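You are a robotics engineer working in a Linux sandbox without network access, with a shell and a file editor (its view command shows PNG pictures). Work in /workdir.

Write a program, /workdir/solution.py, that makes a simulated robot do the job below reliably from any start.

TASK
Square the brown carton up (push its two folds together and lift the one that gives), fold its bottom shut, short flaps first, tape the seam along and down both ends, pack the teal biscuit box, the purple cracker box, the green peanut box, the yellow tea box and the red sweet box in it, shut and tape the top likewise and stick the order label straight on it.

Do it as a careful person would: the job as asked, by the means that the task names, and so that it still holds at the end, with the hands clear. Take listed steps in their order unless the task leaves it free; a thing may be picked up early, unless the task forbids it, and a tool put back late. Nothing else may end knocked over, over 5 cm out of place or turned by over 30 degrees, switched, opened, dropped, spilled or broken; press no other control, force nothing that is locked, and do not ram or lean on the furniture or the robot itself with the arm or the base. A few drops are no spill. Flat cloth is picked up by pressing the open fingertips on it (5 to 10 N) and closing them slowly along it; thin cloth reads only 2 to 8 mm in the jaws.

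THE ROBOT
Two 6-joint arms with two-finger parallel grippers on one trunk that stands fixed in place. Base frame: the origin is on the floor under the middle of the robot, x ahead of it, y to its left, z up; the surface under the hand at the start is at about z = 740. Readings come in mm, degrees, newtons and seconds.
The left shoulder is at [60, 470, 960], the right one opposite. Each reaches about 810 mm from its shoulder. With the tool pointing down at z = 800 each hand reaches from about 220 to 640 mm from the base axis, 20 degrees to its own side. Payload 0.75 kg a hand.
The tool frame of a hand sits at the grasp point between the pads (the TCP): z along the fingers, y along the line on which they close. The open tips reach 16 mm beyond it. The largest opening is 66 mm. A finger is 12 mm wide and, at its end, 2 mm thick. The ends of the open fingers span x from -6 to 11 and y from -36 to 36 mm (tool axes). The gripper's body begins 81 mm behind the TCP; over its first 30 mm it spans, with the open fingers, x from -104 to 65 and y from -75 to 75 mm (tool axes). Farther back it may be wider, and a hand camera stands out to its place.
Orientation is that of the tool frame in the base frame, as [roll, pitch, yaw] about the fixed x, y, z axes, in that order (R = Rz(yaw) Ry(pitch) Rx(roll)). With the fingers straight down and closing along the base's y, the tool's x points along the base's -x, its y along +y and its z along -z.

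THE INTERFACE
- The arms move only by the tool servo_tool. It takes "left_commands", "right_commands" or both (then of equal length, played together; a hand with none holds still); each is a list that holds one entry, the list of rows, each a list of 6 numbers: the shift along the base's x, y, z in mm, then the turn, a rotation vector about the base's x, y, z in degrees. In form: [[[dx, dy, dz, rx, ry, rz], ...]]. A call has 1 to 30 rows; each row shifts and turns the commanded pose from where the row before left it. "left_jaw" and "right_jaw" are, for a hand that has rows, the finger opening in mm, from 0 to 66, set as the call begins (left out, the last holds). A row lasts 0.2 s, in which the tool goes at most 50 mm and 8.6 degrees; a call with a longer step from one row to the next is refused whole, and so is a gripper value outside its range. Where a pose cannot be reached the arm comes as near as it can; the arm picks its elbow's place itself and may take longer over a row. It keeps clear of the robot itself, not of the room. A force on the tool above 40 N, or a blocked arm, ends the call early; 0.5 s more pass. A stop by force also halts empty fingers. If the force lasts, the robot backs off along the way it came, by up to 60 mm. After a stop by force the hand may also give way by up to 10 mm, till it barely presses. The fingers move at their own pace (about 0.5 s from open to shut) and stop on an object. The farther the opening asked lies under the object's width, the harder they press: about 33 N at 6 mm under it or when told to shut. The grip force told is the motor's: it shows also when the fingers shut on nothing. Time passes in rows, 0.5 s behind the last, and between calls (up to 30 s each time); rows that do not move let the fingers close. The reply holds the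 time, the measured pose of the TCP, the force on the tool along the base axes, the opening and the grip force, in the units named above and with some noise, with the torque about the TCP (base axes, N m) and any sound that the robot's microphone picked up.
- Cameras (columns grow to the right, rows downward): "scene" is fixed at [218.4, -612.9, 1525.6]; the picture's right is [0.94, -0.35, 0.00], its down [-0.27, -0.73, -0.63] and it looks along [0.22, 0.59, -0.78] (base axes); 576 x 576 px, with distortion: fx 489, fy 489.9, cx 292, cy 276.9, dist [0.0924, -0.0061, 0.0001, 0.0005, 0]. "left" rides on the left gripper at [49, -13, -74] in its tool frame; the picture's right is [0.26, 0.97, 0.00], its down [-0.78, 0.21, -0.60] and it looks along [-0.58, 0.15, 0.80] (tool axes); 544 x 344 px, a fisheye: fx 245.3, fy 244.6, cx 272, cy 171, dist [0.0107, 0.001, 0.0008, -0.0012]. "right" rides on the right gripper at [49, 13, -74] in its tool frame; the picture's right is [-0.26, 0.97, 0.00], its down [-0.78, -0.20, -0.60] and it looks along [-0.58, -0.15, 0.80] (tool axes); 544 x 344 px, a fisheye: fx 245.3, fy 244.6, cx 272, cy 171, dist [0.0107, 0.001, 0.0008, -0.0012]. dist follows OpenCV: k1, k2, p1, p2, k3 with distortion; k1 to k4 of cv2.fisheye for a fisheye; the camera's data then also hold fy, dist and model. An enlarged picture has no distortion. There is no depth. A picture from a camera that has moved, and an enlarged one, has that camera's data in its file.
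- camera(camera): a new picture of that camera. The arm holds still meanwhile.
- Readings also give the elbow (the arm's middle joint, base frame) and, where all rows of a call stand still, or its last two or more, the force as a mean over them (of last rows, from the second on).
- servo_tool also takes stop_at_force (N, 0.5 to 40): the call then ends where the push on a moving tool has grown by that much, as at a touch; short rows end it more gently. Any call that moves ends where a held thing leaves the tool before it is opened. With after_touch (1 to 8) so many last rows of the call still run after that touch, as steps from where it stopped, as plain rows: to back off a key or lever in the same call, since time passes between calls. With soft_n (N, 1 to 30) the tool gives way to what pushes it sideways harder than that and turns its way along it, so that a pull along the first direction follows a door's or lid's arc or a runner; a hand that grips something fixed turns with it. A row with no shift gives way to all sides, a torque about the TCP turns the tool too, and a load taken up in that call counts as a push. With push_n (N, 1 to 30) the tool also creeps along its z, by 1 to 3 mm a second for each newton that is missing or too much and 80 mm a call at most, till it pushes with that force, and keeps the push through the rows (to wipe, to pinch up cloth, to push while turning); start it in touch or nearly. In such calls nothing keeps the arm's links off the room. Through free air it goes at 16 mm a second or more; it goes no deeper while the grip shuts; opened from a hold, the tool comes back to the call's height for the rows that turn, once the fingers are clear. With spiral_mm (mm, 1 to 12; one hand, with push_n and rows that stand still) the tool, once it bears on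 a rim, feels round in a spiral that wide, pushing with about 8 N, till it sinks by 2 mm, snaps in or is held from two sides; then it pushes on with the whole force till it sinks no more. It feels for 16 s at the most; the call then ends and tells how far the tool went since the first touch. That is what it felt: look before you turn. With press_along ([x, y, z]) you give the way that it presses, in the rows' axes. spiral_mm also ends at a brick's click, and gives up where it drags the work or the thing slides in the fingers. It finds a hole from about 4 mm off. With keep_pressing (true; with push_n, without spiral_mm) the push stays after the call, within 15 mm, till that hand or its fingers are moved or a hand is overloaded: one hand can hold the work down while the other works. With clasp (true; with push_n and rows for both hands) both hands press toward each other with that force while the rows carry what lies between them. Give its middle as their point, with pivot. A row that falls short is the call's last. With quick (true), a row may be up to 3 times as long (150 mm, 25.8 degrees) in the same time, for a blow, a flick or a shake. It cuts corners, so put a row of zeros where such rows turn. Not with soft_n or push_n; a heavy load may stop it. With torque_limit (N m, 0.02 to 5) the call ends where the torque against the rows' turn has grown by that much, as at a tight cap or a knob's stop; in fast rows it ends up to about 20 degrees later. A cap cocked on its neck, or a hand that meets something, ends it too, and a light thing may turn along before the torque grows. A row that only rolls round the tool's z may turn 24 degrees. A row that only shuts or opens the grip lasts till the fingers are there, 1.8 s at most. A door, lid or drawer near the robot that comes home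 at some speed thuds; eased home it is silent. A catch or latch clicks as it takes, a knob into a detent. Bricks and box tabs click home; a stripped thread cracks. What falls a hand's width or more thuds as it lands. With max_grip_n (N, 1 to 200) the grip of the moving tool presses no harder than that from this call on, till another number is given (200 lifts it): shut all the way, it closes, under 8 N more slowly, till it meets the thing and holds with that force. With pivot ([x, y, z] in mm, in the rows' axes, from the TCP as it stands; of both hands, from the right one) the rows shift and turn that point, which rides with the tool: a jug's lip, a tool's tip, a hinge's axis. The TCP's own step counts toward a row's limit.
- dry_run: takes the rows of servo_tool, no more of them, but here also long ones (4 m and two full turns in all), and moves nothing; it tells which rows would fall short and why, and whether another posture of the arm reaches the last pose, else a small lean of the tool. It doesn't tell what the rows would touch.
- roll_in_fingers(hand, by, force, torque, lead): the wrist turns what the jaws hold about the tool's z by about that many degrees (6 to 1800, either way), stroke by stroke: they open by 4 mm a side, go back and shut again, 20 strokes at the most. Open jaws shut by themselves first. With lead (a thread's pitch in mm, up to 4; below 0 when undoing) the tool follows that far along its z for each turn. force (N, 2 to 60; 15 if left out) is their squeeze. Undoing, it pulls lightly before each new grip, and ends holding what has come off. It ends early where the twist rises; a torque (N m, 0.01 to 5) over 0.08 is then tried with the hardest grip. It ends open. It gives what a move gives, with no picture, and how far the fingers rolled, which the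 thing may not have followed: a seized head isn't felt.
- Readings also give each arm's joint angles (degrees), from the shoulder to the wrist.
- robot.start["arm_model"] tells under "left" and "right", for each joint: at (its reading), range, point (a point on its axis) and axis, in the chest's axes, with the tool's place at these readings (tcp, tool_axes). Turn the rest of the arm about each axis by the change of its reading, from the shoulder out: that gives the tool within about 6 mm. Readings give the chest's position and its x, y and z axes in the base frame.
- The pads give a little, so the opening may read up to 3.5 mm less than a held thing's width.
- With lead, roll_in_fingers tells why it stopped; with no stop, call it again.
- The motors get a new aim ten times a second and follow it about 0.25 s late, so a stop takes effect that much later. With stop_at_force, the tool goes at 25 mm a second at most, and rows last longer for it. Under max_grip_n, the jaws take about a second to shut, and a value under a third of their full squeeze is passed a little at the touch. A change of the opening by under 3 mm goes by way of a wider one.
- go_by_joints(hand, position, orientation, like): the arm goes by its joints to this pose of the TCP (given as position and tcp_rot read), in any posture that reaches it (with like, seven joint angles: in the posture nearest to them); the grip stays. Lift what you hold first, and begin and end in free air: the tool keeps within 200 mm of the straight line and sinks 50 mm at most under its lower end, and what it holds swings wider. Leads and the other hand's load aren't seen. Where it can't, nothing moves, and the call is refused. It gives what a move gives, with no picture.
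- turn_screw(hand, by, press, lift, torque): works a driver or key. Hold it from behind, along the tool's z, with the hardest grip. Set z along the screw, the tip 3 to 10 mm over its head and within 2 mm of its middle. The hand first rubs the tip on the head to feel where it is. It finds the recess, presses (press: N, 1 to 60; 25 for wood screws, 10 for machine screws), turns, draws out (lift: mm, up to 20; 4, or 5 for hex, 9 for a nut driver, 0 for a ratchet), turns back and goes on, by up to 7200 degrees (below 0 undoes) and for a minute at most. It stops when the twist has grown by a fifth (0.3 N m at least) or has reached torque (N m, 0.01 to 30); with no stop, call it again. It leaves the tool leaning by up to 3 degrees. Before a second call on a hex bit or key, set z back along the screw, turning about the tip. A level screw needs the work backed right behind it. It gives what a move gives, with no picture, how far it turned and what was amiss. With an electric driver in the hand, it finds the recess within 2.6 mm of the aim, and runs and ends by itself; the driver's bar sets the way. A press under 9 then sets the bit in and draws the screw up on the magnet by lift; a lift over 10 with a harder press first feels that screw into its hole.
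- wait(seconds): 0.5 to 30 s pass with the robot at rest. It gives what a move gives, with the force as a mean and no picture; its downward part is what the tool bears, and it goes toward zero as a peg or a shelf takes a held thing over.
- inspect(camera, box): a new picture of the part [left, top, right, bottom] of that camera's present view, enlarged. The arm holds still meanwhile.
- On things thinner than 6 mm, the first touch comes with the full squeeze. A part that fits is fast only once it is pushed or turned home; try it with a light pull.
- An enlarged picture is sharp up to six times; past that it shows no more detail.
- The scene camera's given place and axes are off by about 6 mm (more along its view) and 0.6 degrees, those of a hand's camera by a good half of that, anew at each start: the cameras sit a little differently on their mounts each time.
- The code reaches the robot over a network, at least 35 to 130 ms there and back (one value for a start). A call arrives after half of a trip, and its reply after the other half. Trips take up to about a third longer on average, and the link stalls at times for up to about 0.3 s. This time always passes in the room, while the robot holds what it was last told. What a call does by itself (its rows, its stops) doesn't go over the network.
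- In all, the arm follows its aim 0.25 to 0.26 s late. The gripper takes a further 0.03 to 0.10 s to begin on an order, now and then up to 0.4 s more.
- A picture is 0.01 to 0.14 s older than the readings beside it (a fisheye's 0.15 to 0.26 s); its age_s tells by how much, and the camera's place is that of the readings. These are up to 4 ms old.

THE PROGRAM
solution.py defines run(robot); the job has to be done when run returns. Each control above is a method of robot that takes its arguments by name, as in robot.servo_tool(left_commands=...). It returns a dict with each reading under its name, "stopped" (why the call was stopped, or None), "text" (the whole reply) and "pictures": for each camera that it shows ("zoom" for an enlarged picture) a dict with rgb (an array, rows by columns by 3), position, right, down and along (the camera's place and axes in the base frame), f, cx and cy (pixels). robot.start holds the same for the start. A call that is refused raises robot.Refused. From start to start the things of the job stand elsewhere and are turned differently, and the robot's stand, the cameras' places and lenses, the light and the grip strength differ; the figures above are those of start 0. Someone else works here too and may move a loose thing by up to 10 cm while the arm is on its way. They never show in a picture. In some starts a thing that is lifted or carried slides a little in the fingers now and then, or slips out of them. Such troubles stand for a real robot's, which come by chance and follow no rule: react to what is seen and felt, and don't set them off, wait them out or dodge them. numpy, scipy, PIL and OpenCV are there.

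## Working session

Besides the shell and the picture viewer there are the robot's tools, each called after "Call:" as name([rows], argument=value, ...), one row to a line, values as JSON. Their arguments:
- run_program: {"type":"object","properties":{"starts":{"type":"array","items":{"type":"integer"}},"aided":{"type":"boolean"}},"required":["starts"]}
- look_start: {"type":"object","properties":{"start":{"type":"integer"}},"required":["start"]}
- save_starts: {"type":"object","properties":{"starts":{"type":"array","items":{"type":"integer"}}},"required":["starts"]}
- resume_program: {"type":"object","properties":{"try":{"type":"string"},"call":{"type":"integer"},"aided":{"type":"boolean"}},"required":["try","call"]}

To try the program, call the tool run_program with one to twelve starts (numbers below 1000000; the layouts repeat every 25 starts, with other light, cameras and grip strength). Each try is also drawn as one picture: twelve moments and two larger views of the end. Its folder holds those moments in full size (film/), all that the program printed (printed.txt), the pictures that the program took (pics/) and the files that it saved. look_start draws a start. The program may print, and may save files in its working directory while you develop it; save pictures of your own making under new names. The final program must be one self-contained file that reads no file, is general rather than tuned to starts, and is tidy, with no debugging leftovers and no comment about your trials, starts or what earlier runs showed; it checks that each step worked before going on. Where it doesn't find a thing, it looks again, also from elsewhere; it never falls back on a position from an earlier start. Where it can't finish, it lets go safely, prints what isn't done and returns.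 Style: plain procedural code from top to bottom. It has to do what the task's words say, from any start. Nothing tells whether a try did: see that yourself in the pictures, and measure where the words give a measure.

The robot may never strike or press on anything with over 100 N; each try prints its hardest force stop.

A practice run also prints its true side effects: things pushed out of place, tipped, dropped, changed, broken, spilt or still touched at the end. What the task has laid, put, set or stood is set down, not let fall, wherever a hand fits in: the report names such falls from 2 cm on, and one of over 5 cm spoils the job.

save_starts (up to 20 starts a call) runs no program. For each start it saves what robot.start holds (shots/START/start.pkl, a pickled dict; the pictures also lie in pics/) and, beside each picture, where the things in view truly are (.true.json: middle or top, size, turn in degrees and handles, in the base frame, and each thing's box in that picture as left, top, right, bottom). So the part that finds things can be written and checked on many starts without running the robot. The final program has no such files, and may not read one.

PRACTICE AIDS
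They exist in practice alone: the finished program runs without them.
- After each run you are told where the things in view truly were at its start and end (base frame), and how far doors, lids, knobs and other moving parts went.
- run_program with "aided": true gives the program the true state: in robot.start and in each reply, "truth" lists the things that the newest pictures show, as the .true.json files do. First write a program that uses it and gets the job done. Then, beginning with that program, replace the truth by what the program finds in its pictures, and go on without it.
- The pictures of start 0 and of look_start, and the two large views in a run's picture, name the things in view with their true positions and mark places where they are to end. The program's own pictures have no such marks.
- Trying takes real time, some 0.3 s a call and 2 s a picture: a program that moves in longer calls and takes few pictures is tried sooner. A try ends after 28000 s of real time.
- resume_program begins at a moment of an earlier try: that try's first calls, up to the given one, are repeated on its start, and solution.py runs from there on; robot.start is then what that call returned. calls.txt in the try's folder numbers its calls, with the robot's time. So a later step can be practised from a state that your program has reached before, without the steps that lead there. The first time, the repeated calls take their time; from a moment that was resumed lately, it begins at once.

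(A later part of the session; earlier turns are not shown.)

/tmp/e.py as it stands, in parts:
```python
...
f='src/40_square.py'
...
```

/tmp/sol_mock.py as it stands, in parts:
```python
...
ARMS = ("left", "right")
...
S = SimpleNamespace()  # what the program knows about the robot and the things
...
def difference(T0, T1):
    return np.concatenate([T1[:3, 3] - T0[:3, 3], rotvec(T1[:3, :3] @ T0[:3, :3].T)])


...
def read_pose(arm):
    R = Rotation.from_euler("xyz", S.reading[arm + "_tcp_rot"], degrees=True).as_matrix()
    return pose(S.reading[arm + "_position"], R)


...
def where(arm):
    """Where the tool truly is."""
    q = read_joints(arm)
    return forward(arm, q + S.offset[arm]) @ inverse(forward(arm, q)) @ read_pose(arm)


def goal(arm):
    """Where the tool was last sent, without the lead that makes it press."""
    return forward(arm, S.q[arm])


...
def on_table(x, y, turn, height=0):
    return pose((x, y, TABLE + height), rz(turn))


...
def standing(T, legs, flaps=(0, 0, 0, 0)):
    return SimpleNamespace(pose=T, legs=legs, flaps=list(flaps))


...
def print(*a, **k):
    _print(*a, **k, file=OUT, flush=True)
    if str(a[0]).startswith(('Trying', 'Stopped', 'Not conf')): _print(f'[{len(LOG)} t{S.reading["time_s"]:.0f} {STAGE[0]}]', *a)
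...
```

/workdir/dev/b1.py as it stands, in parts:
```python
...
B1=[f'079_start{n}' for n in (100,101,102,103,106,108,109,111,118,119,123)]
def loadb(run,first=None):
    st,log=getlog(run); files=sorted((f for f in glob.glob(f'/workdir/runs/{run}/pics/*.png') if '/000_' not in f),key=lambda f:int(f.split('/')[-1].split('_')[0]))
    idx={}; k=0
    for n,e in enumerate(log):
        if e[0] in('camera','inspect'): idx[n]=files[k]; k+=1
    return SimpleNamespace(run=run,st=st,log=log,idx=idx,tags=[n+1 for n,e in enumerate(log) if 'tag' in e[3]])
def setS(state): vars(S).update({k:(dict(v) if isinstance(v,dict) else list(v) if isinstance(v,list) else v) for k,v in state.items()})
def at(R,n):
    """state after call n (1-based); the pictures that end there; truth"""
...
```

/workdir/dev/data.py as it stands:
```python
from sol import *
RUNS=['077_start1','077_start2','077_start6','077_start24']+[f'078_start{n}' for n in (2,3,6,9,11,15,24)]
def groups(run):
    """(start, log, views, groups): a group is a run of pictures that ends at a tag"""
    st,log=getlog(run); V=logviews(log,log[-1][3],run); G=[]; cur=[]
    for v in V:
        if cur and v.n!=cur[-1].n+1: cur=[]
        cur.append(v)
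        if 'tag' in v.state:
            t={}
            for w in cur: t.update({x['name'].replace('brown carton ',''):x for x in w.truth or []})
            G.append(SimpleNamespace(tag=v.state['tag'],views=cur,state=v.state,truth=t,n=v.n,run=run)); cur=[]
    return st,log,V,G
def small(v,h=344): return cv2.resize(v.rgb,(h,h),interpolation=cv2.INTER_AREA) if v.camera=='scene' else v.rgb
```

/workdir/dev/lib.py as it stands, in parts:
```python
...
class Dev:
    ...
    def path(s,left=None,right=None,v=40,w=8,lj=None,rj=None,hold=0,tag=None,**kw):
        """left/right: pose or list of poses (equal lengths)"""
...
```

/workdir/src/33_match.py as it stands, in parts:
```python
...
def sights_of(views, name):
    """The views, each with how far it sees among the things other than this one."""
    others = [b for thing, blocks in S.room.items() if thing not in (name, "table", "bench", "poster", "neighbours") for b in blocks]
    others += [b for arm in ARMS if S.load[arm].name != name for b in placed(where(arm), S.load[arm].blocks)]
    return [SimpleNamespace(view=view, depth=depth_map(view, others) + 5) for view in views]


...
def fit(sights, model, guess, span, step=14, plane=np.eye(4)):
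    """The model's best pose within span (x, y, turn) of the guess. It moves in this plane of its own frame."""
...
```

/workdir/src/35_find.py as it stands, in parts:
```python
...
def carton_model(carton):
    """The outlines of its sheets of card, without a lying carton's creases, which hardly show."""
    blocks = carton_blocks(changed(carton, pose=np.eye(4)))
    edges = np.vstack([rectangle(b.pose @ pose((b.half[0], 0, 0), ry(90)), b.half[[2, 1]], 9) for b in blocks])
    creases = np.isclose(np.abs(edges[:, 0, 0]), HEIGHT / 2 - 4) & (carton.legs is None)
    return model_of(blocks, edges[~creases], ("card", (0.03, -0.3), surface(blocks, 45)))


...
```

```bash
cd /workdir; echo 106; grep -E '^(==|  <|Trying|Stopped|   ->)|STOP|clasped|moved \|' runs/079_start106/marks.txt | awk '/call 509/{p=1} p' | head -14 | cut -c1-190; echo 108;  grep -E '^(==|  <|Trying|Stopped|   ->)|STOP|clasped|moved \|' runs/079_start108/marks.txt | awk '/call 239/{p=1} p' | head -9 | cut -c1-190; grep -E '^(==|  <|Trying|Stopped|   ->)|STOP|clasped|moved \|' runs/079_start108/marks.txt | awk '/call 449/{p=1} p' | head -12 | cut -c1-190; cat > /tmp/v4.py <<'EOF'
import sys; sys.path.insert(0,'/workdir/dev')
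from b1 import *
for run in B1:
    R=loadb(run)
    for n,e in enumerate(R.log):
        if 'out of reach' in e[2].get('text',''):
            print(run,n+1,[l[:260] for l in e[2]['text'].split('\n') if 'out of reach' in l])
            for a in ARMS:
                if a+'_commands' in e[1]: print('  ',a,len(e[1][a+'_commands'][0]),R.log[n-1][3]['q'][a],'->',e[3]['q'][a],'read',np.delete(e[2][a+'_joint angles'],2))
EOF
timeout 500 python3 /tmp/v4.py
```

```text
106
== best_place [] call 509 t 900 cpu 205
   -> [415. -50.] 148
== slide_carton [] call 509 t 900 cpu 212
  <520> carton slr ok [64, 80] 0.48/0.6 0.77/0.5 [398.  43.] h97 legs 0 [0, 0, 0, 0] moved -21,95,7 err -23,96,5.7 TRUE h91 legs 0 [0, 0, 0, 0] 0.7s
Trying again: the carton is not where it was.
== recover [] call 520 t 920 cpu 213
  <531> carton s ok [55, 68] 0.52/0.4 0.95/0.4 [419. -53.] h90 legs 0 [0, 0, 0, 0] moved 21,-95,-7 err -1,-0,-1.3 TRUE h92 legs 0 [0, 0, 0, 0] 0.5s
== best_place [] call 531 t 939 cpu 214
   -> [415. -50.] 148
== slide_carton [] call 531 t 939 cpu 220
  <542> carton slr ok [64, 69] 0.45/0.6 0.89/0.5 [398.  -5.] h99 legs 0 [0, 0, 0, 0] moved -20,48,8 err -22,48,7.4 TRUE h91 legs 0 [0, 0, 0, 0] 0.7s
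Trying again: the carton is not where it was.
== recover [] call 542 t 959 cpu 221
  <553> carton s ok [62, 67] 0.52/0.4 0.95/0.4 [419. -53.] h90 legs 0 [0, 0, 0, 0] moved 21,-48,-8 err -1,-0,-1.3 TRUE h92 legs 0 [0, 0, 0, 0] 0.4s
108
== best_place [] call 239 t 433 cpu 63
   -> [375. -10.] 80
== turn_over [] call 239 t 433 cpu 89
  <248> carton slr ok [80, 83, 62, 60] 0.41/0.8 0.82/0.4 [ 390. -109.] h141 legs 74 [90, 90, 90, 90] moved -1,-2,-0 err 1,-2,-1.2 TRUE h142 legs 74 [93, 92, 90, 90] 0.9s
[252] clasped |L [113   3 114] e[-2  2  2] r1 F[17 -4  3] w60 |R [-118   -1  114] e[-4  0  2] r1 F[-21 -13  -5] w0
[255] moved |L [ 131 -167   77] e[ 2 -3  0] r1 F[14 -8  4] w60 |R [18 36 75] e[-1  1 -2] r0 F[-4 16  6] w0
Trying again: the right arm was stopped: out of reach.
== recover [] call 260 t 507 cpu 91
  <266> carton sr ok [63, 83, -9, 0] 0.46/0.7 0.91/0.6 [364.  -9.] h80 legs 0 [0, 0, 0, 0] moved -11,1,0 err -4,-1,2.5 TRUE h78 legs 0 [0, 0, 0, 1] 0.9s
== best_place [] call 449 t 744 cpu 106
   -> [415. -30.] 148
== slide_carton [] call 449 t 744 cpu 113
  <460> carton slr ok [130, 127] 0.55/0.8 0.79/0.7 [367.  -0.] h79 legs 0 [0, 0, 0, 0] moved 0,3,4 err -3,3,1.8 TRUE h77 legs 0 [0, 0, 0, 0] 0.8s
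[462] clasped |L [116  -1  72] e[ 2 -1  2] r0 F[ 9 -7 -5] w60 |R [-114   -2   70] e[-1 -2  0] r1 F[-18   5   7] w0
Trying again: the arms were stopped: out of reach.
== recover [] call 463 t 775 cpu 114
  <476> carton sr ok [18, 38] 0.32/1.0 0.92/0.8 [ 329. -133.] h90 legs 0 [0, 0, 0, 0] moved -38,-133,11 err -4,-159,-44.0 TRUE h134 legs 0 [0, 0, 0, 1] 0.6s
== best_place [] call 476 t 798 cpu 115
   -> [415. -50.] 148
== slide_carton [] call 476 t 798 cpu 121
  <487> carton slr ok [23, 73] 0.42/0.9 0.75/0.7 [290.   1.] h114 legs 0 [0, 0, 0, 0] moved -39,134,23 err 3,1,-1.7 TRUE h115 legs 0 [0, 0, 0, 109] 0.7s
079_start108 260 ["right hand out of reach, approached as far as the arm can: row 11 (row 11: the arm would meet the robot's body; short by 27.0 mm and 5.0 degrees)"]
   right 23 [ 40.4  21.2 140.1 155.   42.6 -51. ] -> [ 45. -48. 136.   0.  72.   0.] read [ 41.1 -40.8 170.1  65.1  41.4   8.8]
079_start108 463 ['right hand out of reach, approached as far as the arm can: row 20 (row 20: joint 2 at its end (1 is at the shoulder); short by 4.0 mm and 1.0 degrees)']
   left 22 [  28.8   33.3  105.9 -108.4  -50.3   54. ] -> [ 72.7  29.6 113.7  84.  -32.5 -50.8] read [ 72.6  29.  114.   83.  -30.8 -51.5]
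   right 22 [ 57.4  32.1 138.5  14.5 -60.9  -2.5] -> [  21.1   73.4   36.6 -110.6  -88.1   69.4] read [  21.2   69.9   43.5 -111.5  -85.3   65.8]
```

```bash
cd /workdir; cat > /tmp/v4.py <<'EOF'
import sys; sys.path.insert(0,'/workdir/dev')
from b1 import *
R=loadb('079_start108')
print([j['range'] for j in R.st['arm_model']['right']['joints']] if 'joints' in R.st['arm_model']['right'] else R.st['arm_model']['right'])
for n in (260,463):
    print([l[:250] for l in R.log[n-1][2]['text'].split('\n') if not l.startswith(('left_','right_','chest'))])
    for m in range(n-1,n+12):
        e=R.log[m]
        if 'right_position' in e[2]:
            setS(e[3]); S.reading=e[2]; print(m+1,e[0],'cmd-read',{a:difference(read_pose(a),S.command[a]).round() for a in ARMS},'goal-where',{a:difference(where(a),goal(a))[:3].round() for a in ARMS})
R=loadb('079_start106')
for n in (520,542,564):
    V=at(R,n); s=sights_of(V,'carton'); c=standing(on_table(419,-53,91),0); m=carton_model(c); f=fit(s,m,c.pose,(10,10,2),5); print(n,f.score,f.parts)
EOF
timeout 500 python3 /tmp/v4.py | cut -c1-420
```

```text
{'at': [-37.39, 1.85, 0.0, 92.84, -0.08, 86.94, -37.27], 'range': [[-175.0, 175.0], [-104.0, 70.0], [0.0, 0.0], [2.0, 178.0], [-175.0, 175.0], [-105.0, 126.0], [-175.0, 175.0]], 'point': [[60.0, -470.0, -48.0], [60.0, -470.0, 0.0], [60.0, -470.0, 0.0], [115.0, -512.0, 297.9], [273.4, -633.1, 281.6], [352.5, -693.6, 273.4], [350.1, -691.9, 168.7]], 'axis': [[0.0, 0.0, 1.0], [0.6073, 0.7945, 0.0], [0.0, 0.0, 0.0], [0.6
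['time_s: 506.6', "right hand out of reach, approached as far as the arm can: row 11 (row 11: the arm would meet the robot's body; short by 27.0 mm and 5.0 degrees)", "right joints allow a turn about the tool's z of: [0.0, -180.0]"]
260 servo_tool cmd-read {'left': array([ 0., -1.,  3., -0., -0.,  0.]), 'right': array([ 91., -66., 140., -34., -51.,  49.])} goal-where {'left': array([ 1., -0.,  0.]), 'right': array([ 85., -66., 130.])}
261 servo_tool cmd-read {'left': array([ 0., -1.,  3., -0., -0.,  0.]), 'right': array([ 2.,  3.,  5.,  1., -1.,  0.])} goal-where {'left': array([ 1., -0.,  0.]), 'right': array([-0., -0., -2.])}
262 servo_tool cmd-read {'left': array([ 0., -1.,  3., -0., -0.,  0.]), 'right': array([ 3.,  2.,  6.,  1., -1., -0.])} goal-where {'left': array([ 1., -1.,  0.]), 'right': array([-0., -0., -1.])}
263 servo_tool cmd-read {'left': array([ 1., -1.,  3., -0., -0.,  0.]), 'right': array([ 2.,  2.,  6.,  1., -1., -0.])} goal-where {'left': array([ 1., -1.,  1.]), 'right': array([-0., -0.,  1.])}
265 wait cmd-read {'left': array([ 1., -1.,  3., -0., -0.,  0.]), 'right': array([ 2.,  2.,  5.,  1., -1., -0.])} goal-where {'left': array([ 1., -0.,  1.]), 'right': array([-0., -0.,  1.])}
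267 servo_tool cmd-read {'left': array([ 6., -3.,  7., -1., -1., -0.]), 'right': array([ 2.,  2.,  4.,  1., -1., -0.])} goal-where {'left': array([ 1.,  2., -2.]), 'right': array([-1., -1., -0.])}
269 wait cmd-read {'left': array([ 5., -2.,  7., -1., -1., -0.]), 'right': array([ 2.,  2.,  4.,  1., -1., -0.])} goal-where {'left': array([ 0.,  2., -2.]), 'right': array([-1., -1., -1.])}
271 servo_tool cmd-read {'left': array([ 2., -2.,  9., -1., -1.,  0.]), 'right': array([ 2.,  2.,  4.,  1., -0., -0.])} goal-where {'left': array([-1.,  2., -2.]), 'right': array([-1., -1., -1.])}
272 servo_tool cmd-read {'left': array([ 3., -1.,  4., -0., -1., -0.]), 'right': array([ 2.,  1.,  4.,  1., -0., -0.])} goal-where {'left': array([ 1.,  1., -0.]), 'right': array([-1., -1., -1.])}
['time_s: 774.6', 'right hand out of reach, approached as far as the arm can: row 20 (row 20: joint 2 at its end (1 is at the shoulder); short by 4.0 mm and 1.0 degrees)', "left joints allow a turn about the tool's z of: [120.0, -160.0]", "right joints allow a turn about the tool's z of: [100.0, -240.0]"]
463 servo_tool cmd-read {'left': array([19.,  0., 11., -2., -1.,  3.]), 'right': array([-31.,  42.,   9.,   1.,  -0.,   7.])} goal-where {'left': array([ 2.,  2., -2.]), 'right': array([0., 7., 0.])}
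464 servo_tool cmd-read {'left': array([ 2., -3.,  6., -0., -1., -1.]), 'right': array([-0.,  0., -0.,  0.,  0.,  0.])} goal-where {'left': array([ 1.,  2., -1.]), 'right': array([-0., -0., -0.])}
465 servo_tool cmd-read {'left': array([-13.,  -1.,   6.,  -0.,   0.,  -2.]), 'right': array([ 24., -25.,   0.,   0.,  -0.,  -4.])} goal-where {'left': array([-13.,   2.,  -8.]), 'right': array([ 24., -26.,   0.])}
466 servo_tool cmd-read {'left': array([-7.,  1.,  6., -0.,  0., -1.]), 'right': array([ 23., -21.,   8.,   1.,  -1.,  -3.])} goal-where {'left': array([-7.,  4., -8.]), 'right': array([ 20., -24.,  -2.])}
467 servo_tool cmd-read {'left': array([-2.,  1.,  7.,  0., -0., -1.]), 'right': array([  7., -10.,  21.,   1.,  -1.,  -2.])} goal-where {'left': array([-2.,  4., -6.]), 'right': array([  4., -10.,  -2.])}
468 servo_tool cmd-read {'left': array([-20.,   1.,  -2.,  -0.,  -3.,  -3.]), 'right': array([ 37., -39.,  18.,   1.,  -2.,  -6.])} goal-where {'left': array([-19.,  -1.,  -9.]), 'right': array([ 34., -39.,  -6.])}
469 go_by_joints cmd-read {'left': array([ -5., -35., -22., -12.,  14.,  17.]), 'right': array([ 37., -38.,  17.,   1.,  -2.,  -6.])} goal-where {'left': array([ -6., -35., -33.]), 'right': array([ 33., -39.,  -6.])}
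470 servo_tool cmd-read {'left': array([-1.,  2.,  2.,  0.,  0.,  0.]), 'right': array([ 37., -39.,  16.,   1.,  -2.,  -6.])} goal-where {'left': array([-1.,  0., -1.]), 'right': array([ 33., -39.,  -7.])}
471 servo_tool cmd-read {'left': array([-1.,  0.,  3.,  0., -0.,  0.]), 'right': array([ 27., -43.,   9.,   4.,  -0.,  -5.])} goal-where {'left': array([-0., -1., -0.]), 'right': array([ 34., -41., -11.])}
472 go_by_joints cmd-read {'left': array([-0.,  0.,  3.,  0., -0.,  0.]), 'right': array([ 54.,  83.,  26.,   6., -15.,  18.])} goal-where {'left': array([-0., -1.,  0.]), 'right': array([63., 84.,  7.])}
473 servo_tool cmd-read {'left': array([-0., -0.,  3.,  0., -0.,  0.]), 'right': array([-2., -2.,  0.,  0.,  0.,  0.])} goal-where {'left': array([-0., -2.,  0.]), 'right': array([-0., -3., -2.])}
475 wait cmd-read {'left': array([-0., -0.,  3.,  0., -0.,  0.]), 'right': array([-0., -2.,  1.,  0., -0.,  0.])} goal-where {'left': array([ 0., -2.,  1.]), 'right': array([ 1., -3., -2.])}
520 55.94899128164974 [array([0.4, 0.5]), array([0.9, 0.5])]
542 54.14739316981911 [array([0.4, 0.5]), array([0.9, 0.5])]
564 53.012110120762294 [array([0.4, 0.5]), array([0.9, 0.5])]
```

```bash
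cd /workdir; wc -l src/*; cat src/00_base* src/10_robot* src/15_room*
```

```text
   200 src/00_base.py
   167 src/10_robot.py
   279 src/15_room.py
   242 src/20_calib.py
    88 src/30_things.py
   159 src/33_match.py
   204 src/35_find.py
   271 src/40_square.py
    91 src/60_flaps.py
   168 src/70_tape.py
    87 src/75_flip.py
   234 src/80_pack.py
    93 src/85_label.py
   140 src/88_places.py
   156 src/90_run.py
  2579 total
"""Erects a carton, tapes its bottom, packs five boxes, tapes its top and labels it.

Units are mm, degrees and newtons. A pose is a 4x4 matrix in the base frame.
"""
import contextlib
import functools
import heapq
import itertools
import math
from types import SimpleNamespace

import cv2
import numpy as np
from scipy.sparse import coo_matrix
from scipy.sparse.csgraph import connected_components, dijkstra
from scipy.spatial import cKDTree
from scipy.spatial.transform import Rotation

TABLE = 740.0
ARMS = ("left", "right")
MIRROR = {"left": -1.0, "right": 1.0}
SHOULDER = {"left": np.array([60.0, 470, 960]), "right": np.array([60.0, -470, 960])}
UPPER_ARM, FOREARM, HAND, ELBOW_OFFSET = 305.94, 300.0, 199.7, 11.31
JOINT_LOW = np.array([-175, -104, ELBOW_OFFSET, -175, -105, -175.0])
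JOINT_HIGH = np.array([175, 72.5, 178, 175, 112, 175.0])
STIFFNESS = np.array([62, 220, 230, 60, 100, 20.0])  # N m per radian
SAG = np.array([0, 0.15, 0.15, 0.68, 0.43, 0])  # degrees per N m of the arm's own weight
FRICTION = np.array([0.18, 0.5, 0.42, 0.25, 0.2, 0.25])  # degrees of lag
LOAD_FRICTION = np.array([0, 0.04, 0, 0, 0, 0])  # degrees of lag per N m
FINGERTIP = np.array([2.5, 0, 16])
UP = np.array([0, 0, 1.0])
PARK = np.array([5, -48, 136, 0, 72, 0.0])
EMPTY = SimpleNamespace(name=None, blocks=[], points=np.zeros((0, 3)), weight=0, centre=np.zeros(3), contact=FINGERTIP, seat=0)

S = SimpleNamespace()  # what the program knows about the robot and the things


class Trouble(Exception):
    """A step did not work out."""


# ---------------------------------------------------------------- geometry

def vec(*values):
    return np.array(values, float)


def unit(v):
    return np.asarray(v, float) / norm(v)[..., None]


def norm(v):
    return np.sqrt(np.einsum("...i,...i", v, v))


def sin(angle):
    return math.sin(math.radians(angle))


def cos(angle):
    return math.cos(math.radians(angle))


def wrap(angle, period=360):
    return (angle + period / 2) % period - period / 2


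def heading(v):
    return math.degrees(math.atan2(v[1], v[0]))


def rx(a):
    return np.array([[1, 0, 0], [0, cos(a), -sin(a)], [0, sin(a), cos(a)]])


def ry(a):
    return np.array([[cos(a), 0, sin(a)], [0, 1, 0], [-sin(a), 0, cos(a)]])


def rz(a):
    return np.array([[cos(a), -sin(a), 0], [sin(a), cos(a), 0], [0, 0, 1]])


def rotation(rotvec):
    return cv2.Rodrigues(np.radians(np.asarray(rotvec, float)))[0]


def rotvec(R):
    return np.degrees(cv2.Rodrigues(R)[0][:, 0])


def pose(p=(0, 0, 0), R=np.eye(3)):
    T = np.zeros((4, 4))
    T[:3, :3], T[:3, 3], T[3, 3] = R, p, 1
    return T


def inverse(T):
    return pose(-T[:3, :3].T @ T[:3, 3], T[:3, :3].T)


def apply(T, points):
    return np.asarray(points, float) @ T[:3, :3].T + T[:3, 3]


def shifted(T, v):
    return pose(T[:3, 3] + v, T[:3, :3])


def about(point, R):
    """The turn R about a point."""
    return pose(point - R @ np.asarray(point, float), R)


def frame(z, y):
    x = unit(np.cross(y, z))
    return np.column_stack([x, np.cross(unit(z), x), unit(z)])


def difference(T0, T1):
    return np.concatenate([T1[:3, 3] - T0[:3, 3], rotvec(T1[:3, :3] @ T0[:3, :3].T)])


def stepped(T, step):
    return pose(T[:3, 3] + step[:3], rotation(step[3:]) @ T[:3, :3])


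def aim(towards, tilt, roll=0):
    """Fingers leaning by tilt from straight down; at roll 0 they close level, camera underneath."""
    return rz(towards) @ ry(-tilt) @ np.diag([-1.0, 1, -1]) @ rz(roll)


def tip(point, R, local=FINGERTIP):
    """The tool pose that has the middle between the fingertips, or another point of the hand, at this point."""
    return pose(point - R @ local, R)


# ---------------------------------------------------------------- kinematics

def chain(arm, q):
    """The tool pose, and a point on each joint's axis with that axis."""
    s = MIRROR[arm]
    R1 = rz(s * q[0])
    R2 = R1 @ ry(q[1])
    R3 = R2 @ ry(q[2])
    R4 = R3 @ rz(s * q[3])
    R6 = R4 @ ry(q[4]) @ rz(s * q[5])
    elbow = SHOULDER[arm] + R2 @ vec(60, 0, 300)
    wrist = elbow + R3[:, 2] * FOREARM
    points = np.array([SHOULDER[arm], SHOULDER[arm], elbow, wrist, wrist, wrist])
    axes = np.array([s * UP, R1[:, 1], R1[:, 1], s * R3[:, 2], R4[:, 1], s * R6[:, 2]])
    return pose(wrist + R6[:, 2] * HAND, R6), points, axes


def forward(arm, q):
    return chain(arm, q)[0]


def solutions(arm, T):
    """The joint angles for a tool pose, with the wrist bent either way."""
    s = MIRROR[arm]
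    x, y, z = (T[:3, 3] - T[:3, 2] * HAND - SHOULDER[arm]).tolist()
    c = (x * x + y * y + z * z - UPPER_ARM ** 2 - FOREARM ** 2) / (2 * UPPER_ARM * FOREARM)
    if abs(c) > 1:
        return []
    swing, bend = heading((x, y)), math.degrees(math.acos(c))
    lean = heading((z, math.hypot(x, y))) - heading((UPPER_ARM + FOREARM * c, FOREARM * sin(bend)))
    M = (ry(-lean - bend) @ rz(-swing) @ T[:3, :3]).tolist()
    q4, q6 = heading((M[0][2], M[1][2])), heading((-M[2][0], M[2][1]))
    q5 = math.degrees(math.acos(min(1, max(-1, M[2][2]))))
    base = (s * swing, lean - ELBOW_OFFSET, bend + ELBOW_OFFSET)
    return [vec(*base, s * q4, q5, s * q6), vec(*base, s * wrap(q4 + 180), -q5, s * wrap(q6 + 180))]


def nearest(arm, T, q):
    """The joint angles for a tool pose that follow on from q, or None."""
    if not (options := solutions(arm, T)):
        return None
    changes = wrap(np.array(options) - q)
    return q + changes[np.abs(changes).sum(1).argmin()]


def margin(q):
    """How far the joints are from their limits."""
    return min((q - JOINT_LOW).min(), (JOINT_HIGH - q).min())


def torques(arm, q, force, local):
    """The joint torques (N m) with which a point of the hand presses with this force."""
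    T, points, axes = chain(arm, q)
    return (np.cross(apply(T, local) - points, force) * axes).sum(1) / 1000


def weight_torques(arm, q):
    T, points, axes = chain(arm, q)
    shoulder, elbow, wrist = points[1:4]
    masses = ((7.8, shoulder + 0.7 * (elbow - shoulder), 2), (7.4, elbow + 0.55 * (wrist - elbow), 3),
              (7.6, apply(T, (-7, 0, -104)), 6))
    return sum((np.cross(at - points, UP * newtons) * axes).sum(1) * (np.arange(6) < joints)
               for newtons, at, joints in masses) / 1000


# ---------------------------------------------------------------- moving the soft arms

def call(name, **arguments):
    try:
        reply = getattr(S.robot, name)(**arguments)
    except S.robot.Refused as refusal:
        raise Trouble(f"the robot refused: {refusal}") from refusal
    if "left_position" in reply:
        S.reading = reply
    return reply


def read_pose(arm):
    R = Rotation.from_euler("xyz", S.reading[arm + "_tcp_rot"], degrees=True).as_matrix()
    return pose(S.reading[arm + "_position"], R)


def read_joints(arm):
    return np.delete(np.array(S.reading[arm + "_joint angles"], float), 2)


def where(arm):
    """Where the tool truly is."""
    q = read_joints(arm)
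    return forward(arm, q + S.offset[arm]) @ inverse(forward(arm, q)) @ read_pose(arm)


def goal(arm):
    """Where the tool was last sent, without the lead that makes it press."""
    return forward(arm, S.q[arm])


def opening(arm):
    return S.reading[arm + "_gripper_width"]


def restart_from_reading(arm):
    S.command[arm] = read_pose(arm)
    S.q[arm] = read_joints(arm) + S.offset[arm]
    S.force[arm] = np.zeros(3)
    S.trim[arm] = np.zeros(6)


def by_joints(arm, command, q):
    """Sets the command outright; the arm goes there by its joints. Only in free air."""
    reply = call("go_by_joints", hand=arm, position=command[:3, 3].tolist(), like=np.insert(q - S.offset[arm], 2, 0).tolist(),
                 orientation=Rotation.from_matrix(command[:3, :3]).as_euler("xyz", degrees=True).tolist())
    S.command[arm], S.q[arm], S.force[arm], S.trim[arm] = command, q, np.zeros(3), np.zeros(6)
    if reply["stopped"]:
        restart_from_reading(arm)
        raise Trouble(f"the {arm} arm was stopped: {reply['stopped']}")


def take_over(robot):
    """Sets both arms' commands to known poses."""
    S.robot, S.reading = robot, robot.start
    S.offset, S.mount, S.trim, S.slack = ({arm: np.zeros(6) for arm in ARMS} for _ in range(4))
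    S.load = dict.fromkeys(ARMS, EMPTY)
    S.command, S.q, S.force = {}, {}, {}
    S.scene_error, S.room, S.parking = np.zeros(6), furniture(), dict.fromkeys(ARMS, PARK)
    S.place, S.home, S.sizes, S.rivals, S.mislaid = {}, {}, dict(BOXES), [], set()
    S.packed, S.doubts, S.random, S.fold_height = [], [], np.random.default_rng(0), 1.2
    for arm in ARMS:
        restart_from_reading(arm)
    for arm in ARMS:
        by_joints(arm, S.command[arm], S.q[arm])


def pressing(target, force):
    """A waypoint at which the hand presses on the work with this force."""
    return target, np.asarray(force, float)


def spell_out(starts, paths, speed, turn):
    """Rows of (joint angles, force) for each arm. Poses are joined by straight lines, joint angles evenly."""
    rows = {arm: [starts[arm]] for arm in paths}
    for k in range(max(map(len, paths.values()))):
        legs, count = {}, 1
        for arm, path in paths.items():
            point = path[min(k, len(path) - 1)]
            target, force = point if isinstance(point, tuple) else (point, np.zeros(3))
            q0, force0 = rows[arm][-1]
            T0 = forward(arm, q0)
            if target.ndim == 1:
                way = [forward(arm, q0 + (target - q0) * t) for t in np.linspace(0, 1, 9)]
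                steps = 8 * np.array([difference(a, b) for a, b in zip(way, way[1:])])
                size = max(norm(steps[:, :3]).max() / speed, norm(steps[:, 3:]).max() / turn,
                           np.abs(target - q0).max() / (1.5 * turn))
                step = target - q0
            else:
                step = difference(T0, target)
                size = max(norm(step[:3]) / speed, norm(step[3:]) / turn)
            count = max(count, math.ceil(size - 1e-6), math.ceil(norm(force - force0) / 6))
            legs[arm] = target.ndim, q0, T0, step, force0, force
        for arm, (kind, q0, T0, step, force0, force) in legs.items():
            for t in np.arange(1, count + 1) / count:
                q = q0 + step * t if kind == 1 else nearest(arm, stepped(T0, step * t), rows[arm][-1][0])
                if q is None:
                    raise Trouble(f"the {arm} arm does not reach")
                rows[arm].append((q, force0 + (force - force0) * t))
    return rows


def servo_pose(arm, q, force, slack, trim):
    """The command that brings the arm to q against its weight, its friction and the work."""
    load = S.load[arm]
    weight = weight_torques(arm, q)
    work = torques(arm, q, force, load.contact) + torques(arm, q, UP * load.weight, load.centre)
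    lead = SAG * weight + np.degrees(work / STIFFNESS) + (FRICTION + LOAD_FRICTION * np.abs(weight)) * slack
    return forward(arm, q - S.offset[arm] + trim + lead)


def move(left=None, right=None, speed=36, turn=7, jaws=None, hold=0, **limits):
    """Runs the arms through their waypoints together. Tells why it was stopped, if it was."""
    paths = {arm: path if isinstance(path, list) else [path]
             for arm, path in zip(ARMS, (left, right)) if path is not None}
    rows = spell_out({arm: (S.q[arm], S.force[arm]) for arm in paths}, paths, speed, turn)
    plan, last = [], {arm: (S.command[arm], S.slack[arm], S.trim[arm]) for arm in paths}
    for k in range(1, len(next(iter(rows.values())))):
        now = {}
        for arm in paths:
            q, force = rows[arm][k]
            change = q - rows[arm][k - 1][0]
            slack = np.clip(last[arm][1] + change / 0.25, -1, 1)
            trim = last[arm][2] * np.exp(-np.abs(change) / 15)
            now[arm] = servo_pose(arm, q, force, slack, trim), slack, trim
        steps = {arm: difference(last[arm][0], now[arm][0]) for arm in paths}
        parts = max(1, *(math.ceil(max(norm(s[:3]) / 49, norm(s[3:]) / 8.5)) for s in steps.values()))
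        plan += [{arm: (steps[arm] / parts, *now[arm], *rows[arm][k]) for arm in paths}] * parts
        last = now
    plan += [{arm: (np.zeros(6), *plan[-1][arm][1:]) for arm in paths}] * hold
    for first in range(0, len(plan), 30):
        batch = plan[first:first + 30]
        arguments = {arm + "_commands": [[row[arm][0].tolist() for row in batch]] for arm in paths}
        arguments.update({arm + "_jaw": float(width) for arm, width in (jaws or {}).items()})
        for arm in paths:
            for row in batch:
                S.command[arm] = stepped(S.command[arm], row[arm][0])
            S.slack[arm], S.trim[arm], S.q[arm], S.force[arm] = batch[-1][arm][2:]
        reply = call("servo_tool", **arguments, **limits)
        if reply["stopped"] or "out of reach" in reply["text"]:
            for arm in paths:
                restart_from_reading(arm)
            return reply["stopped"] or "out of reach"
    return None


def go(arm, path, jaw=None, **options):
    return move(**{arm: path}, jaws=None if jaw is None else {arm: jaw}, **options)


def settle(*arms, within=2.0):
    """Trims the commands till the hands, in free air, truly are where they were sent."""
    for _ in range(3):
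        off = [arm for arm in arms if norm(where(arm)[:3, 3] - goal(arm)[:3, 3]) > within]
        if not off:
            return
        for arm in off:
            reached = nearest(arm, where(arm), S.q[arm])
            error = S.q[arm] - (read_joints(arm) + S.offset[arm] if reached is None or abs(reached[4]) < 15 else reached)
            error[np.abs(error) < (0.08, 0.08, 0.1, 0.25, 0.25, 0.4)] = 0
            reverses = error * S.slack[arm] < 0
            S.trim[arm] = S.trim[arm] + error * np.where(reverses, 0.5, 1)
            S.slack[arm] = np.where(error == 0, S.slack[arm], np.sign(error))
        move(**{arm: pressing(S.q[arm], S.force[arm]) for arm in off})


# ---------------------------------------------------------------- keeping clear of things

def block(T, size):
    return SimpleNamespace(pose=T, half=vec(*size) / 2)


def between(low, high):
    return block(pose((vec(*low) + high) / 2), vec(*high) - low)


def placed(T, blocks):
    return [block(T @ b.pose, 2 * b.half) for b in blocks]


def surface(blocks, step=17):
    """Points all over the blocks."""
    points = [np.zeros((0, 3))]
    for b in blocks:
        grid = np.array(list(itertools.product(*(np.linspace(-1, 1, math.ceil(2 * h / step) + 1) for h in b.half))))
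        points.append(apply(b.pose, grid[(np.abs(grid) == 1).any(1)] * b.half))
    return np.vstack(points)


def furniture():
    poster = pose((810, 0, 850), frame((-0.87, 0, 0.49), (0, 1, 0)))
    return {"table": [between((255, -1500, TABLE - 100), (1000, 1500, TABLE))],
            "bench": [between((-300, -900, 0), (172, 900, 832))],
            "poster": placed(poster, [between((-130, -1500, -100), (260, 1500, 0))])}


def hand_blocks(arm):
    """The gripper's body with both cameras and the wrist, in the tool frame."""
    return [between((-23, -75, -99), (19, 75, -75)), between((-40, -22, -135), (28, 22, -95)),
            block(pose((-90, 0, -116), ry(24)), (48, 50, 26)), between((-70, -12, -135), (-40, 12, -112)),
            block(pose((40, 13 * MIRROR[arm], -83)), (46, 22, 20)), between((-34, -34, -222), (34, 34, -135))]


@functools.cache
def hand_points(arm, jaw):
    fingers = [(x, side * (jaw / 2 + y), 16 - back) for back in range(0, 90, 8) for side in (-1, 1)
               for x in (-3 - min(0.38 * back, 26), 8 + min(0.27 * back, 18))
               for y in (0.07 * back, 2 + min(0.42 * back, 22))]
    return np.vstack([fingers, surface(hand_blocks(arm))])


def arm_blocks(arm, q, jaw, load=EMPTY):
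    """The whole arm, in the base frame."""
    T, joints, axes = chain(arm, q)
    links = [block(pose((a + b) / 2, frame(b - a, axes[1])), (width, width, norm(b - a) + 40))
             for a, b, width in ((joints[1], joints[2], 90), (joints[2], joints[3], 60))]
    fingers = [between((-6 - x, -jaw / 2 - y, z - 30), (10 + x, jaw / 2 + y, z))
               for x, y, z in ((6, 10, 16), (16, 20, -14), (20, 24, -44))]
    return links + placed(T, hand_blocks(arm) + fingers + load.blocks)


def stacked(blocks):
    poses = np.array([b.pose for b in blocks])
    return poses[:, :3, :3], np.einsum("bji,bj->bi", poses[:, :3, :3], poses[:, :3, 3]), np.array([b.half for b in blocks])


def obstacles(arm, ignore=()):
    other = ARMS[arm == "left"]
    room = {**S.room, other: arm_blocks(other, S.q[other], opening(other), S.load[other])}
    return stacked([b for name, blocks in room.items() if name not in ignore for b in blocks])


def distances(points, stack):
    """For each of the stacked blocks the distance of the nearest point; negative inside."""
    axes, centres, half = stack
    out = np.abs(points @ axes - centres[:, None]) - half[:, None]
    return (norm(np.maximum(out, 0)) + np.minimum(out.max(-1), 0)).min(1)


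def free_round(name, blocks):
    """How far a thing would be from the others if it took up these blocks."""
    others = [b for thing, parts in S.room.items() if thing not in (name, "table") for b in parts]
    return distances(surface(blocks, 25), stacked(others)).min()


def clearance(arm, q, stack, jaw, load=EMPTY):
    T, joints, _ = chain(arm, q)
    points = apply(T, np.vstack([hand_points(arm, round(jaw)), load.points]))
    near = distances(points[::12], stack) < 110
    hand = distances(points, [part[near] for part in stack]).min(initial=60)
    return min(hand, distances(np.linspace(joints[2], joints[3], 8), stack).min() - 32)


def follow(arm, q, way):
    """The joint angles along straight lines through the poses, or None where the arm cannot do that smoothly."""
    path = [q]
    for start, end in zip(way, way[1:]):
        step = difference(start, end)
        count = math.ceil(max(norm(step[:3]) / 25, norm(step[3:]) / 8, 1))
        for t in np.arange(1, count + 1) / count:
            path.append(nearest(arm, stepped(start, step * t), path[-1]))
            if path[-1] is None or np.abs(path[-1] - path[-2]).max() > 30:
                return None
    return path


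def ease(path):
    """How far, in degrees, a path keeps from the joints' limits, the straight elbow and the straight wrist."""
    path = np.array(path)
    return min(margin(path), path[:, 2].min() - ELBOW_OFFSET - 12, 2 * np.abs(path[:, 4]).min() - 10)


def choose(arm, options, jaw, ignore=(), load=EMPTY, least=3):
    """The best of several options, each with a way of poses and a cost; None if the arm can follow none of them.

    The option is given its first and last joint angles and a score.
    """
    stack, paths, best = obstacles(arm, ignore), [], None
    for option in options:
        for q in solutions(arm, option.way[0]):
            path = follow(arm, q, option.way) if ease([q]) > 4 else None
            if path and ease(path) > 4:
                paths.append((min(ease(path), 14) - 0.02 * (abs(q[3]) + abs(q[5]) / 2) - option.cost, path, option))
    for merit, path, option in sorted(paths, key=lambda entry: -entry[0]):
        if best and merit + 16 <= best.score:
            break
        room = 16
        for q in path[::-1]:
            room = min(room, clearance(arm, q, stack, jaw, load)) if room >= least else room
        if room >= least and (not best or merit + room > best.score):
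            best = SimpleNamespace(**vars(option), first=path[0], last=path[-1], score=merit + room)
    return best


def option(way, cost=0.0, **more):
    return SimpleNamespace(way=way, cost=cost, **more)


def route(arm, target, jaw, samples, berth):
    """Joint angles to go through on the way to the target: the shortest clear way over a few likely postures, if there is one."""
    stack, load, start = obstacles(arm), S.load[arm], S.q[arm]
    ends = [(forward(arm, q)[:3, 3], clearance(arm, q, stack, jaw, load)) for q in (start, target)]

    def clear(q):
        T = forward(arm, q)
        wanted = min(berth, *(room - 3 + berth / 220 * norm(T[:3, 3] - at) for at, room in ends))
        return seated(T, load) and clearance(arm, q, stack, jaw, load) > wanted

    nodes = [start, target]
    for q in (start, target):
        T = forward(arm, q)
        ways_out = [UP * 40, UP * 90, UP * 170, UP * 260, -T[:3, 2] * 50, UP * 80 - T[:3, 2] * 100]
        nodes += [nearest(arm, shifted(T, out), q) for out in ways_out]
    for _ in range(samples):
        share = np.clip(S.random.uniform(-0.15, 1.15), 0, 1)
        nodes.append(start + (target - start) * share + S.random.normal((0, -20, 0, 0, 0, 0), (22, 20, 22, 30, 30, 30)))
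    nodes = nodes[:2] + [q for q in nodes[2:] + [PARK] if q is not None and ease([q]) > 4 and abs(q[4]) > 20 and clear(q)]
    nodes, tools = np.array(nodes), np.array([forward(arm, q)[:3, 3] for q in nodes])
    lengths = np.maximum(norm(tools - tools[:, None]), 3.5 * np.abs(nodes - nodes[:, None]).max(-1))
    costs, proven = lengths + 40 + 200 * (np.outer(nodes[:, 4], nodes[:, 4]) < 0), set()
    while (before := dijkstra(costs, indices=1, return_predecessors=True)[1])[0] >= 0:
        path = [0]
        while path[-1] != 1:
            path.append(before[path[-1]])
        for i, j in zip(path, path[1:]):
            steps = np.linspace(nodes[i], nodes[j], math.ceil(costs[i, j] / 18) + 1)[1:-1]
            if (i, j) not in proven and not all(map(clear, S.random.permutation(steps))):
                costs[i, j] = costs[j, i] = np.inf
                break
            proven.add((i, j))
        else:
            return [nodes[i] for i in path[1:]]
    return None


def run_way(arm, path, jaw=None, **options):
    """Like go, for a way on which nothing should stop the hand."""
    reason = go(arm, path, jaw, **options)
    if reason:
        raise Trouble(f"the {arm} arm was stopped: {reason}")


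def run_regardless(arm, path, jaw=None, **options):
    """Like run_way, where it does no harm if the work slips out of the fingers on the way."""
    if go(arm, path, jaw, **options):
        run_way(arm, path[-1] if isinstance(path, list) else path, jaw, **options)


def both(left, right, **options):
    reason = move(left, right, **options)
    if reason:
        raise Trouble(f"the arms were stopped: {reason}")


def travel(arm, target, jaw=None, speed=38):
    """Takes the arm through free air to these joint angles. Through the straight wrist it has to go by its joints."""
    routes = (route(arm, target, max(opening(arm), jaw or 0), *effort) for effort in ((70, 26), (150, 26), (250, 18), (350, 10)))
    way, postures = [S.q[arm]], next(filter(None, routes), None)
    if not postures:
        raise Trouble(f"the {arm} arm finds no clear way")
    for q in postures:
        last = way[-1]
        if last[4] * q[4] < 0:
            shares = sorted(np.clip((vec(-14, 14) - last[4]) / (q[4] - last[4]), 0, 1))
            before, after = (last + (q - last) * share for share in shares)
            run_way(arm, way[1:] + [before], jaw, speed=speed, turn=speed / 5)
            by_joints(arm, servo_pose(arm, after, np.zeros(3), 0, 0), after)
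            way = [after]
        way.append(q)
    run_way(arm, way[1:], jaw, speed=speed, turn=speed / 5)


def first_hit(eye, directions, blocks):
    """How far rays from the eye go till they meet one of the blocks."""
    reach, directions = np.full(directions.shape[:-1], 1e4, np.float32), np.float32(directions)
    for b in blocks:
        enter, leave = 0, reach
        for axis, half in zip(np.float32(b.pose[:3, :3].T), np.float32(b.half)):
            slope = 1 / (directions @ axis + 1e-9)
            middle, spread = np.float32((b.pose[:3, 3] - eye) @ axis) * slope, half * np.abs(slope)
            enter, leave = np.maximum(enter, middle - spread), np.minimum(leave, middle + spread)
        reach = np.where(enter < leave, enter, reach)
    return reach


def hidden(eye, points, blocks, short=4):
    """Which of the points one of the blocks hides from the eye."""
    return first_hit(eye, unit(points - eye), blocks) < norm(points - eye) - short


def choose_parking(eye, middle):
    """Each arm is to fold up where it hides least of the table round this y from the fixed camera."""
    work = np.array(list(itertools.product(range(270, 660, 40), middle + np.arange(-420, 341, 40), (760, 930))), float)
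    postures = [PARK + (turn, 0, 0, 0, 0, 0) for turn in (0, 20, -20, 40, -40, 55, -60, 70, 85)]
    S.parking = {arm: min(postures, key=lambda q: hidden(eye, work, arm_blocks(arm, q, 66)).sum() + abs(q[0] - PARK[0]) / 10)
                 for arm in ARMS}


def parked(arm):
    return np.abs(S.q[arm] - S.parking[arm]).max() < 1


def park(*arms):
    for arm in arms:
        if not parked(arm):
            travel(arm, S.parking[arm])


def back_off(arm):
    """The hand stops pressing, lets go of what it does not carry, and gets clear of what it touches."""
    if S.load[arm].name in (None, "carton"):
        S.load[arm] = EMPTY
        go(arm, S.q[arm], min(66, opening(arm) + 26), hold=2, max_grip_n=200)
    here, stack = where(arm), obstacles(arm)
    ways = [[here, shifted(here, UP * up - here[:3, 2] * back)] for up, back in ((55, 10), (35, 40), (0, 55), (20, 0))]
    paths = [path for way in ways if (path := follow(arm, S.q[arm], way)) and margin(path) > 0]
    rooms = [sum(min(clearance(arm, path[k], stack, opening(arm), S.load[arm]), 15) for k in (1, -1)) for path in paths]
    go(arm, paths[np.argmax(rooms)] if paths else S.q[arm], speed=12)


def approach(arm, options, jaw, what, ignore=(), least=3):
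    """Takes the arm to the beginning of the best option and returns that."""
    best = choose(arm, options, jaw, ignore, S.load[arm], least)
    if not best:
        raise Trouble(f"the {arm} hand cannot get at {what}")
    travel(arm, best.first, None if S.load[arm].name else jaw)
    return best


def load_of(name, blocks, weight, centre, contact=FINGERTIP, seat=0):
    """What a hand carries, in its tool frame. With seat (1 or -1) its weight has to turn it that way round y."""
    return SimpleNamespace(name=name, blocks=blocks, points=surface(blocks, 22), weight=weight, centre=centre, contact=contact, seat=seat)


def take_up(arm, load, held):
    """The hand carries a thing from the table, with the tool in this pose in the thing's frame."""
    S.load[arm], S.held = load, held
    S.room.pop(load.name, None)
    S.mislaid.discard(load.name)


def seated(T, load):
    return load.seat * np.cross(T[:3, :3] @ load.centre, -UP * load.weight) @ T[:3, 1] > -90
```

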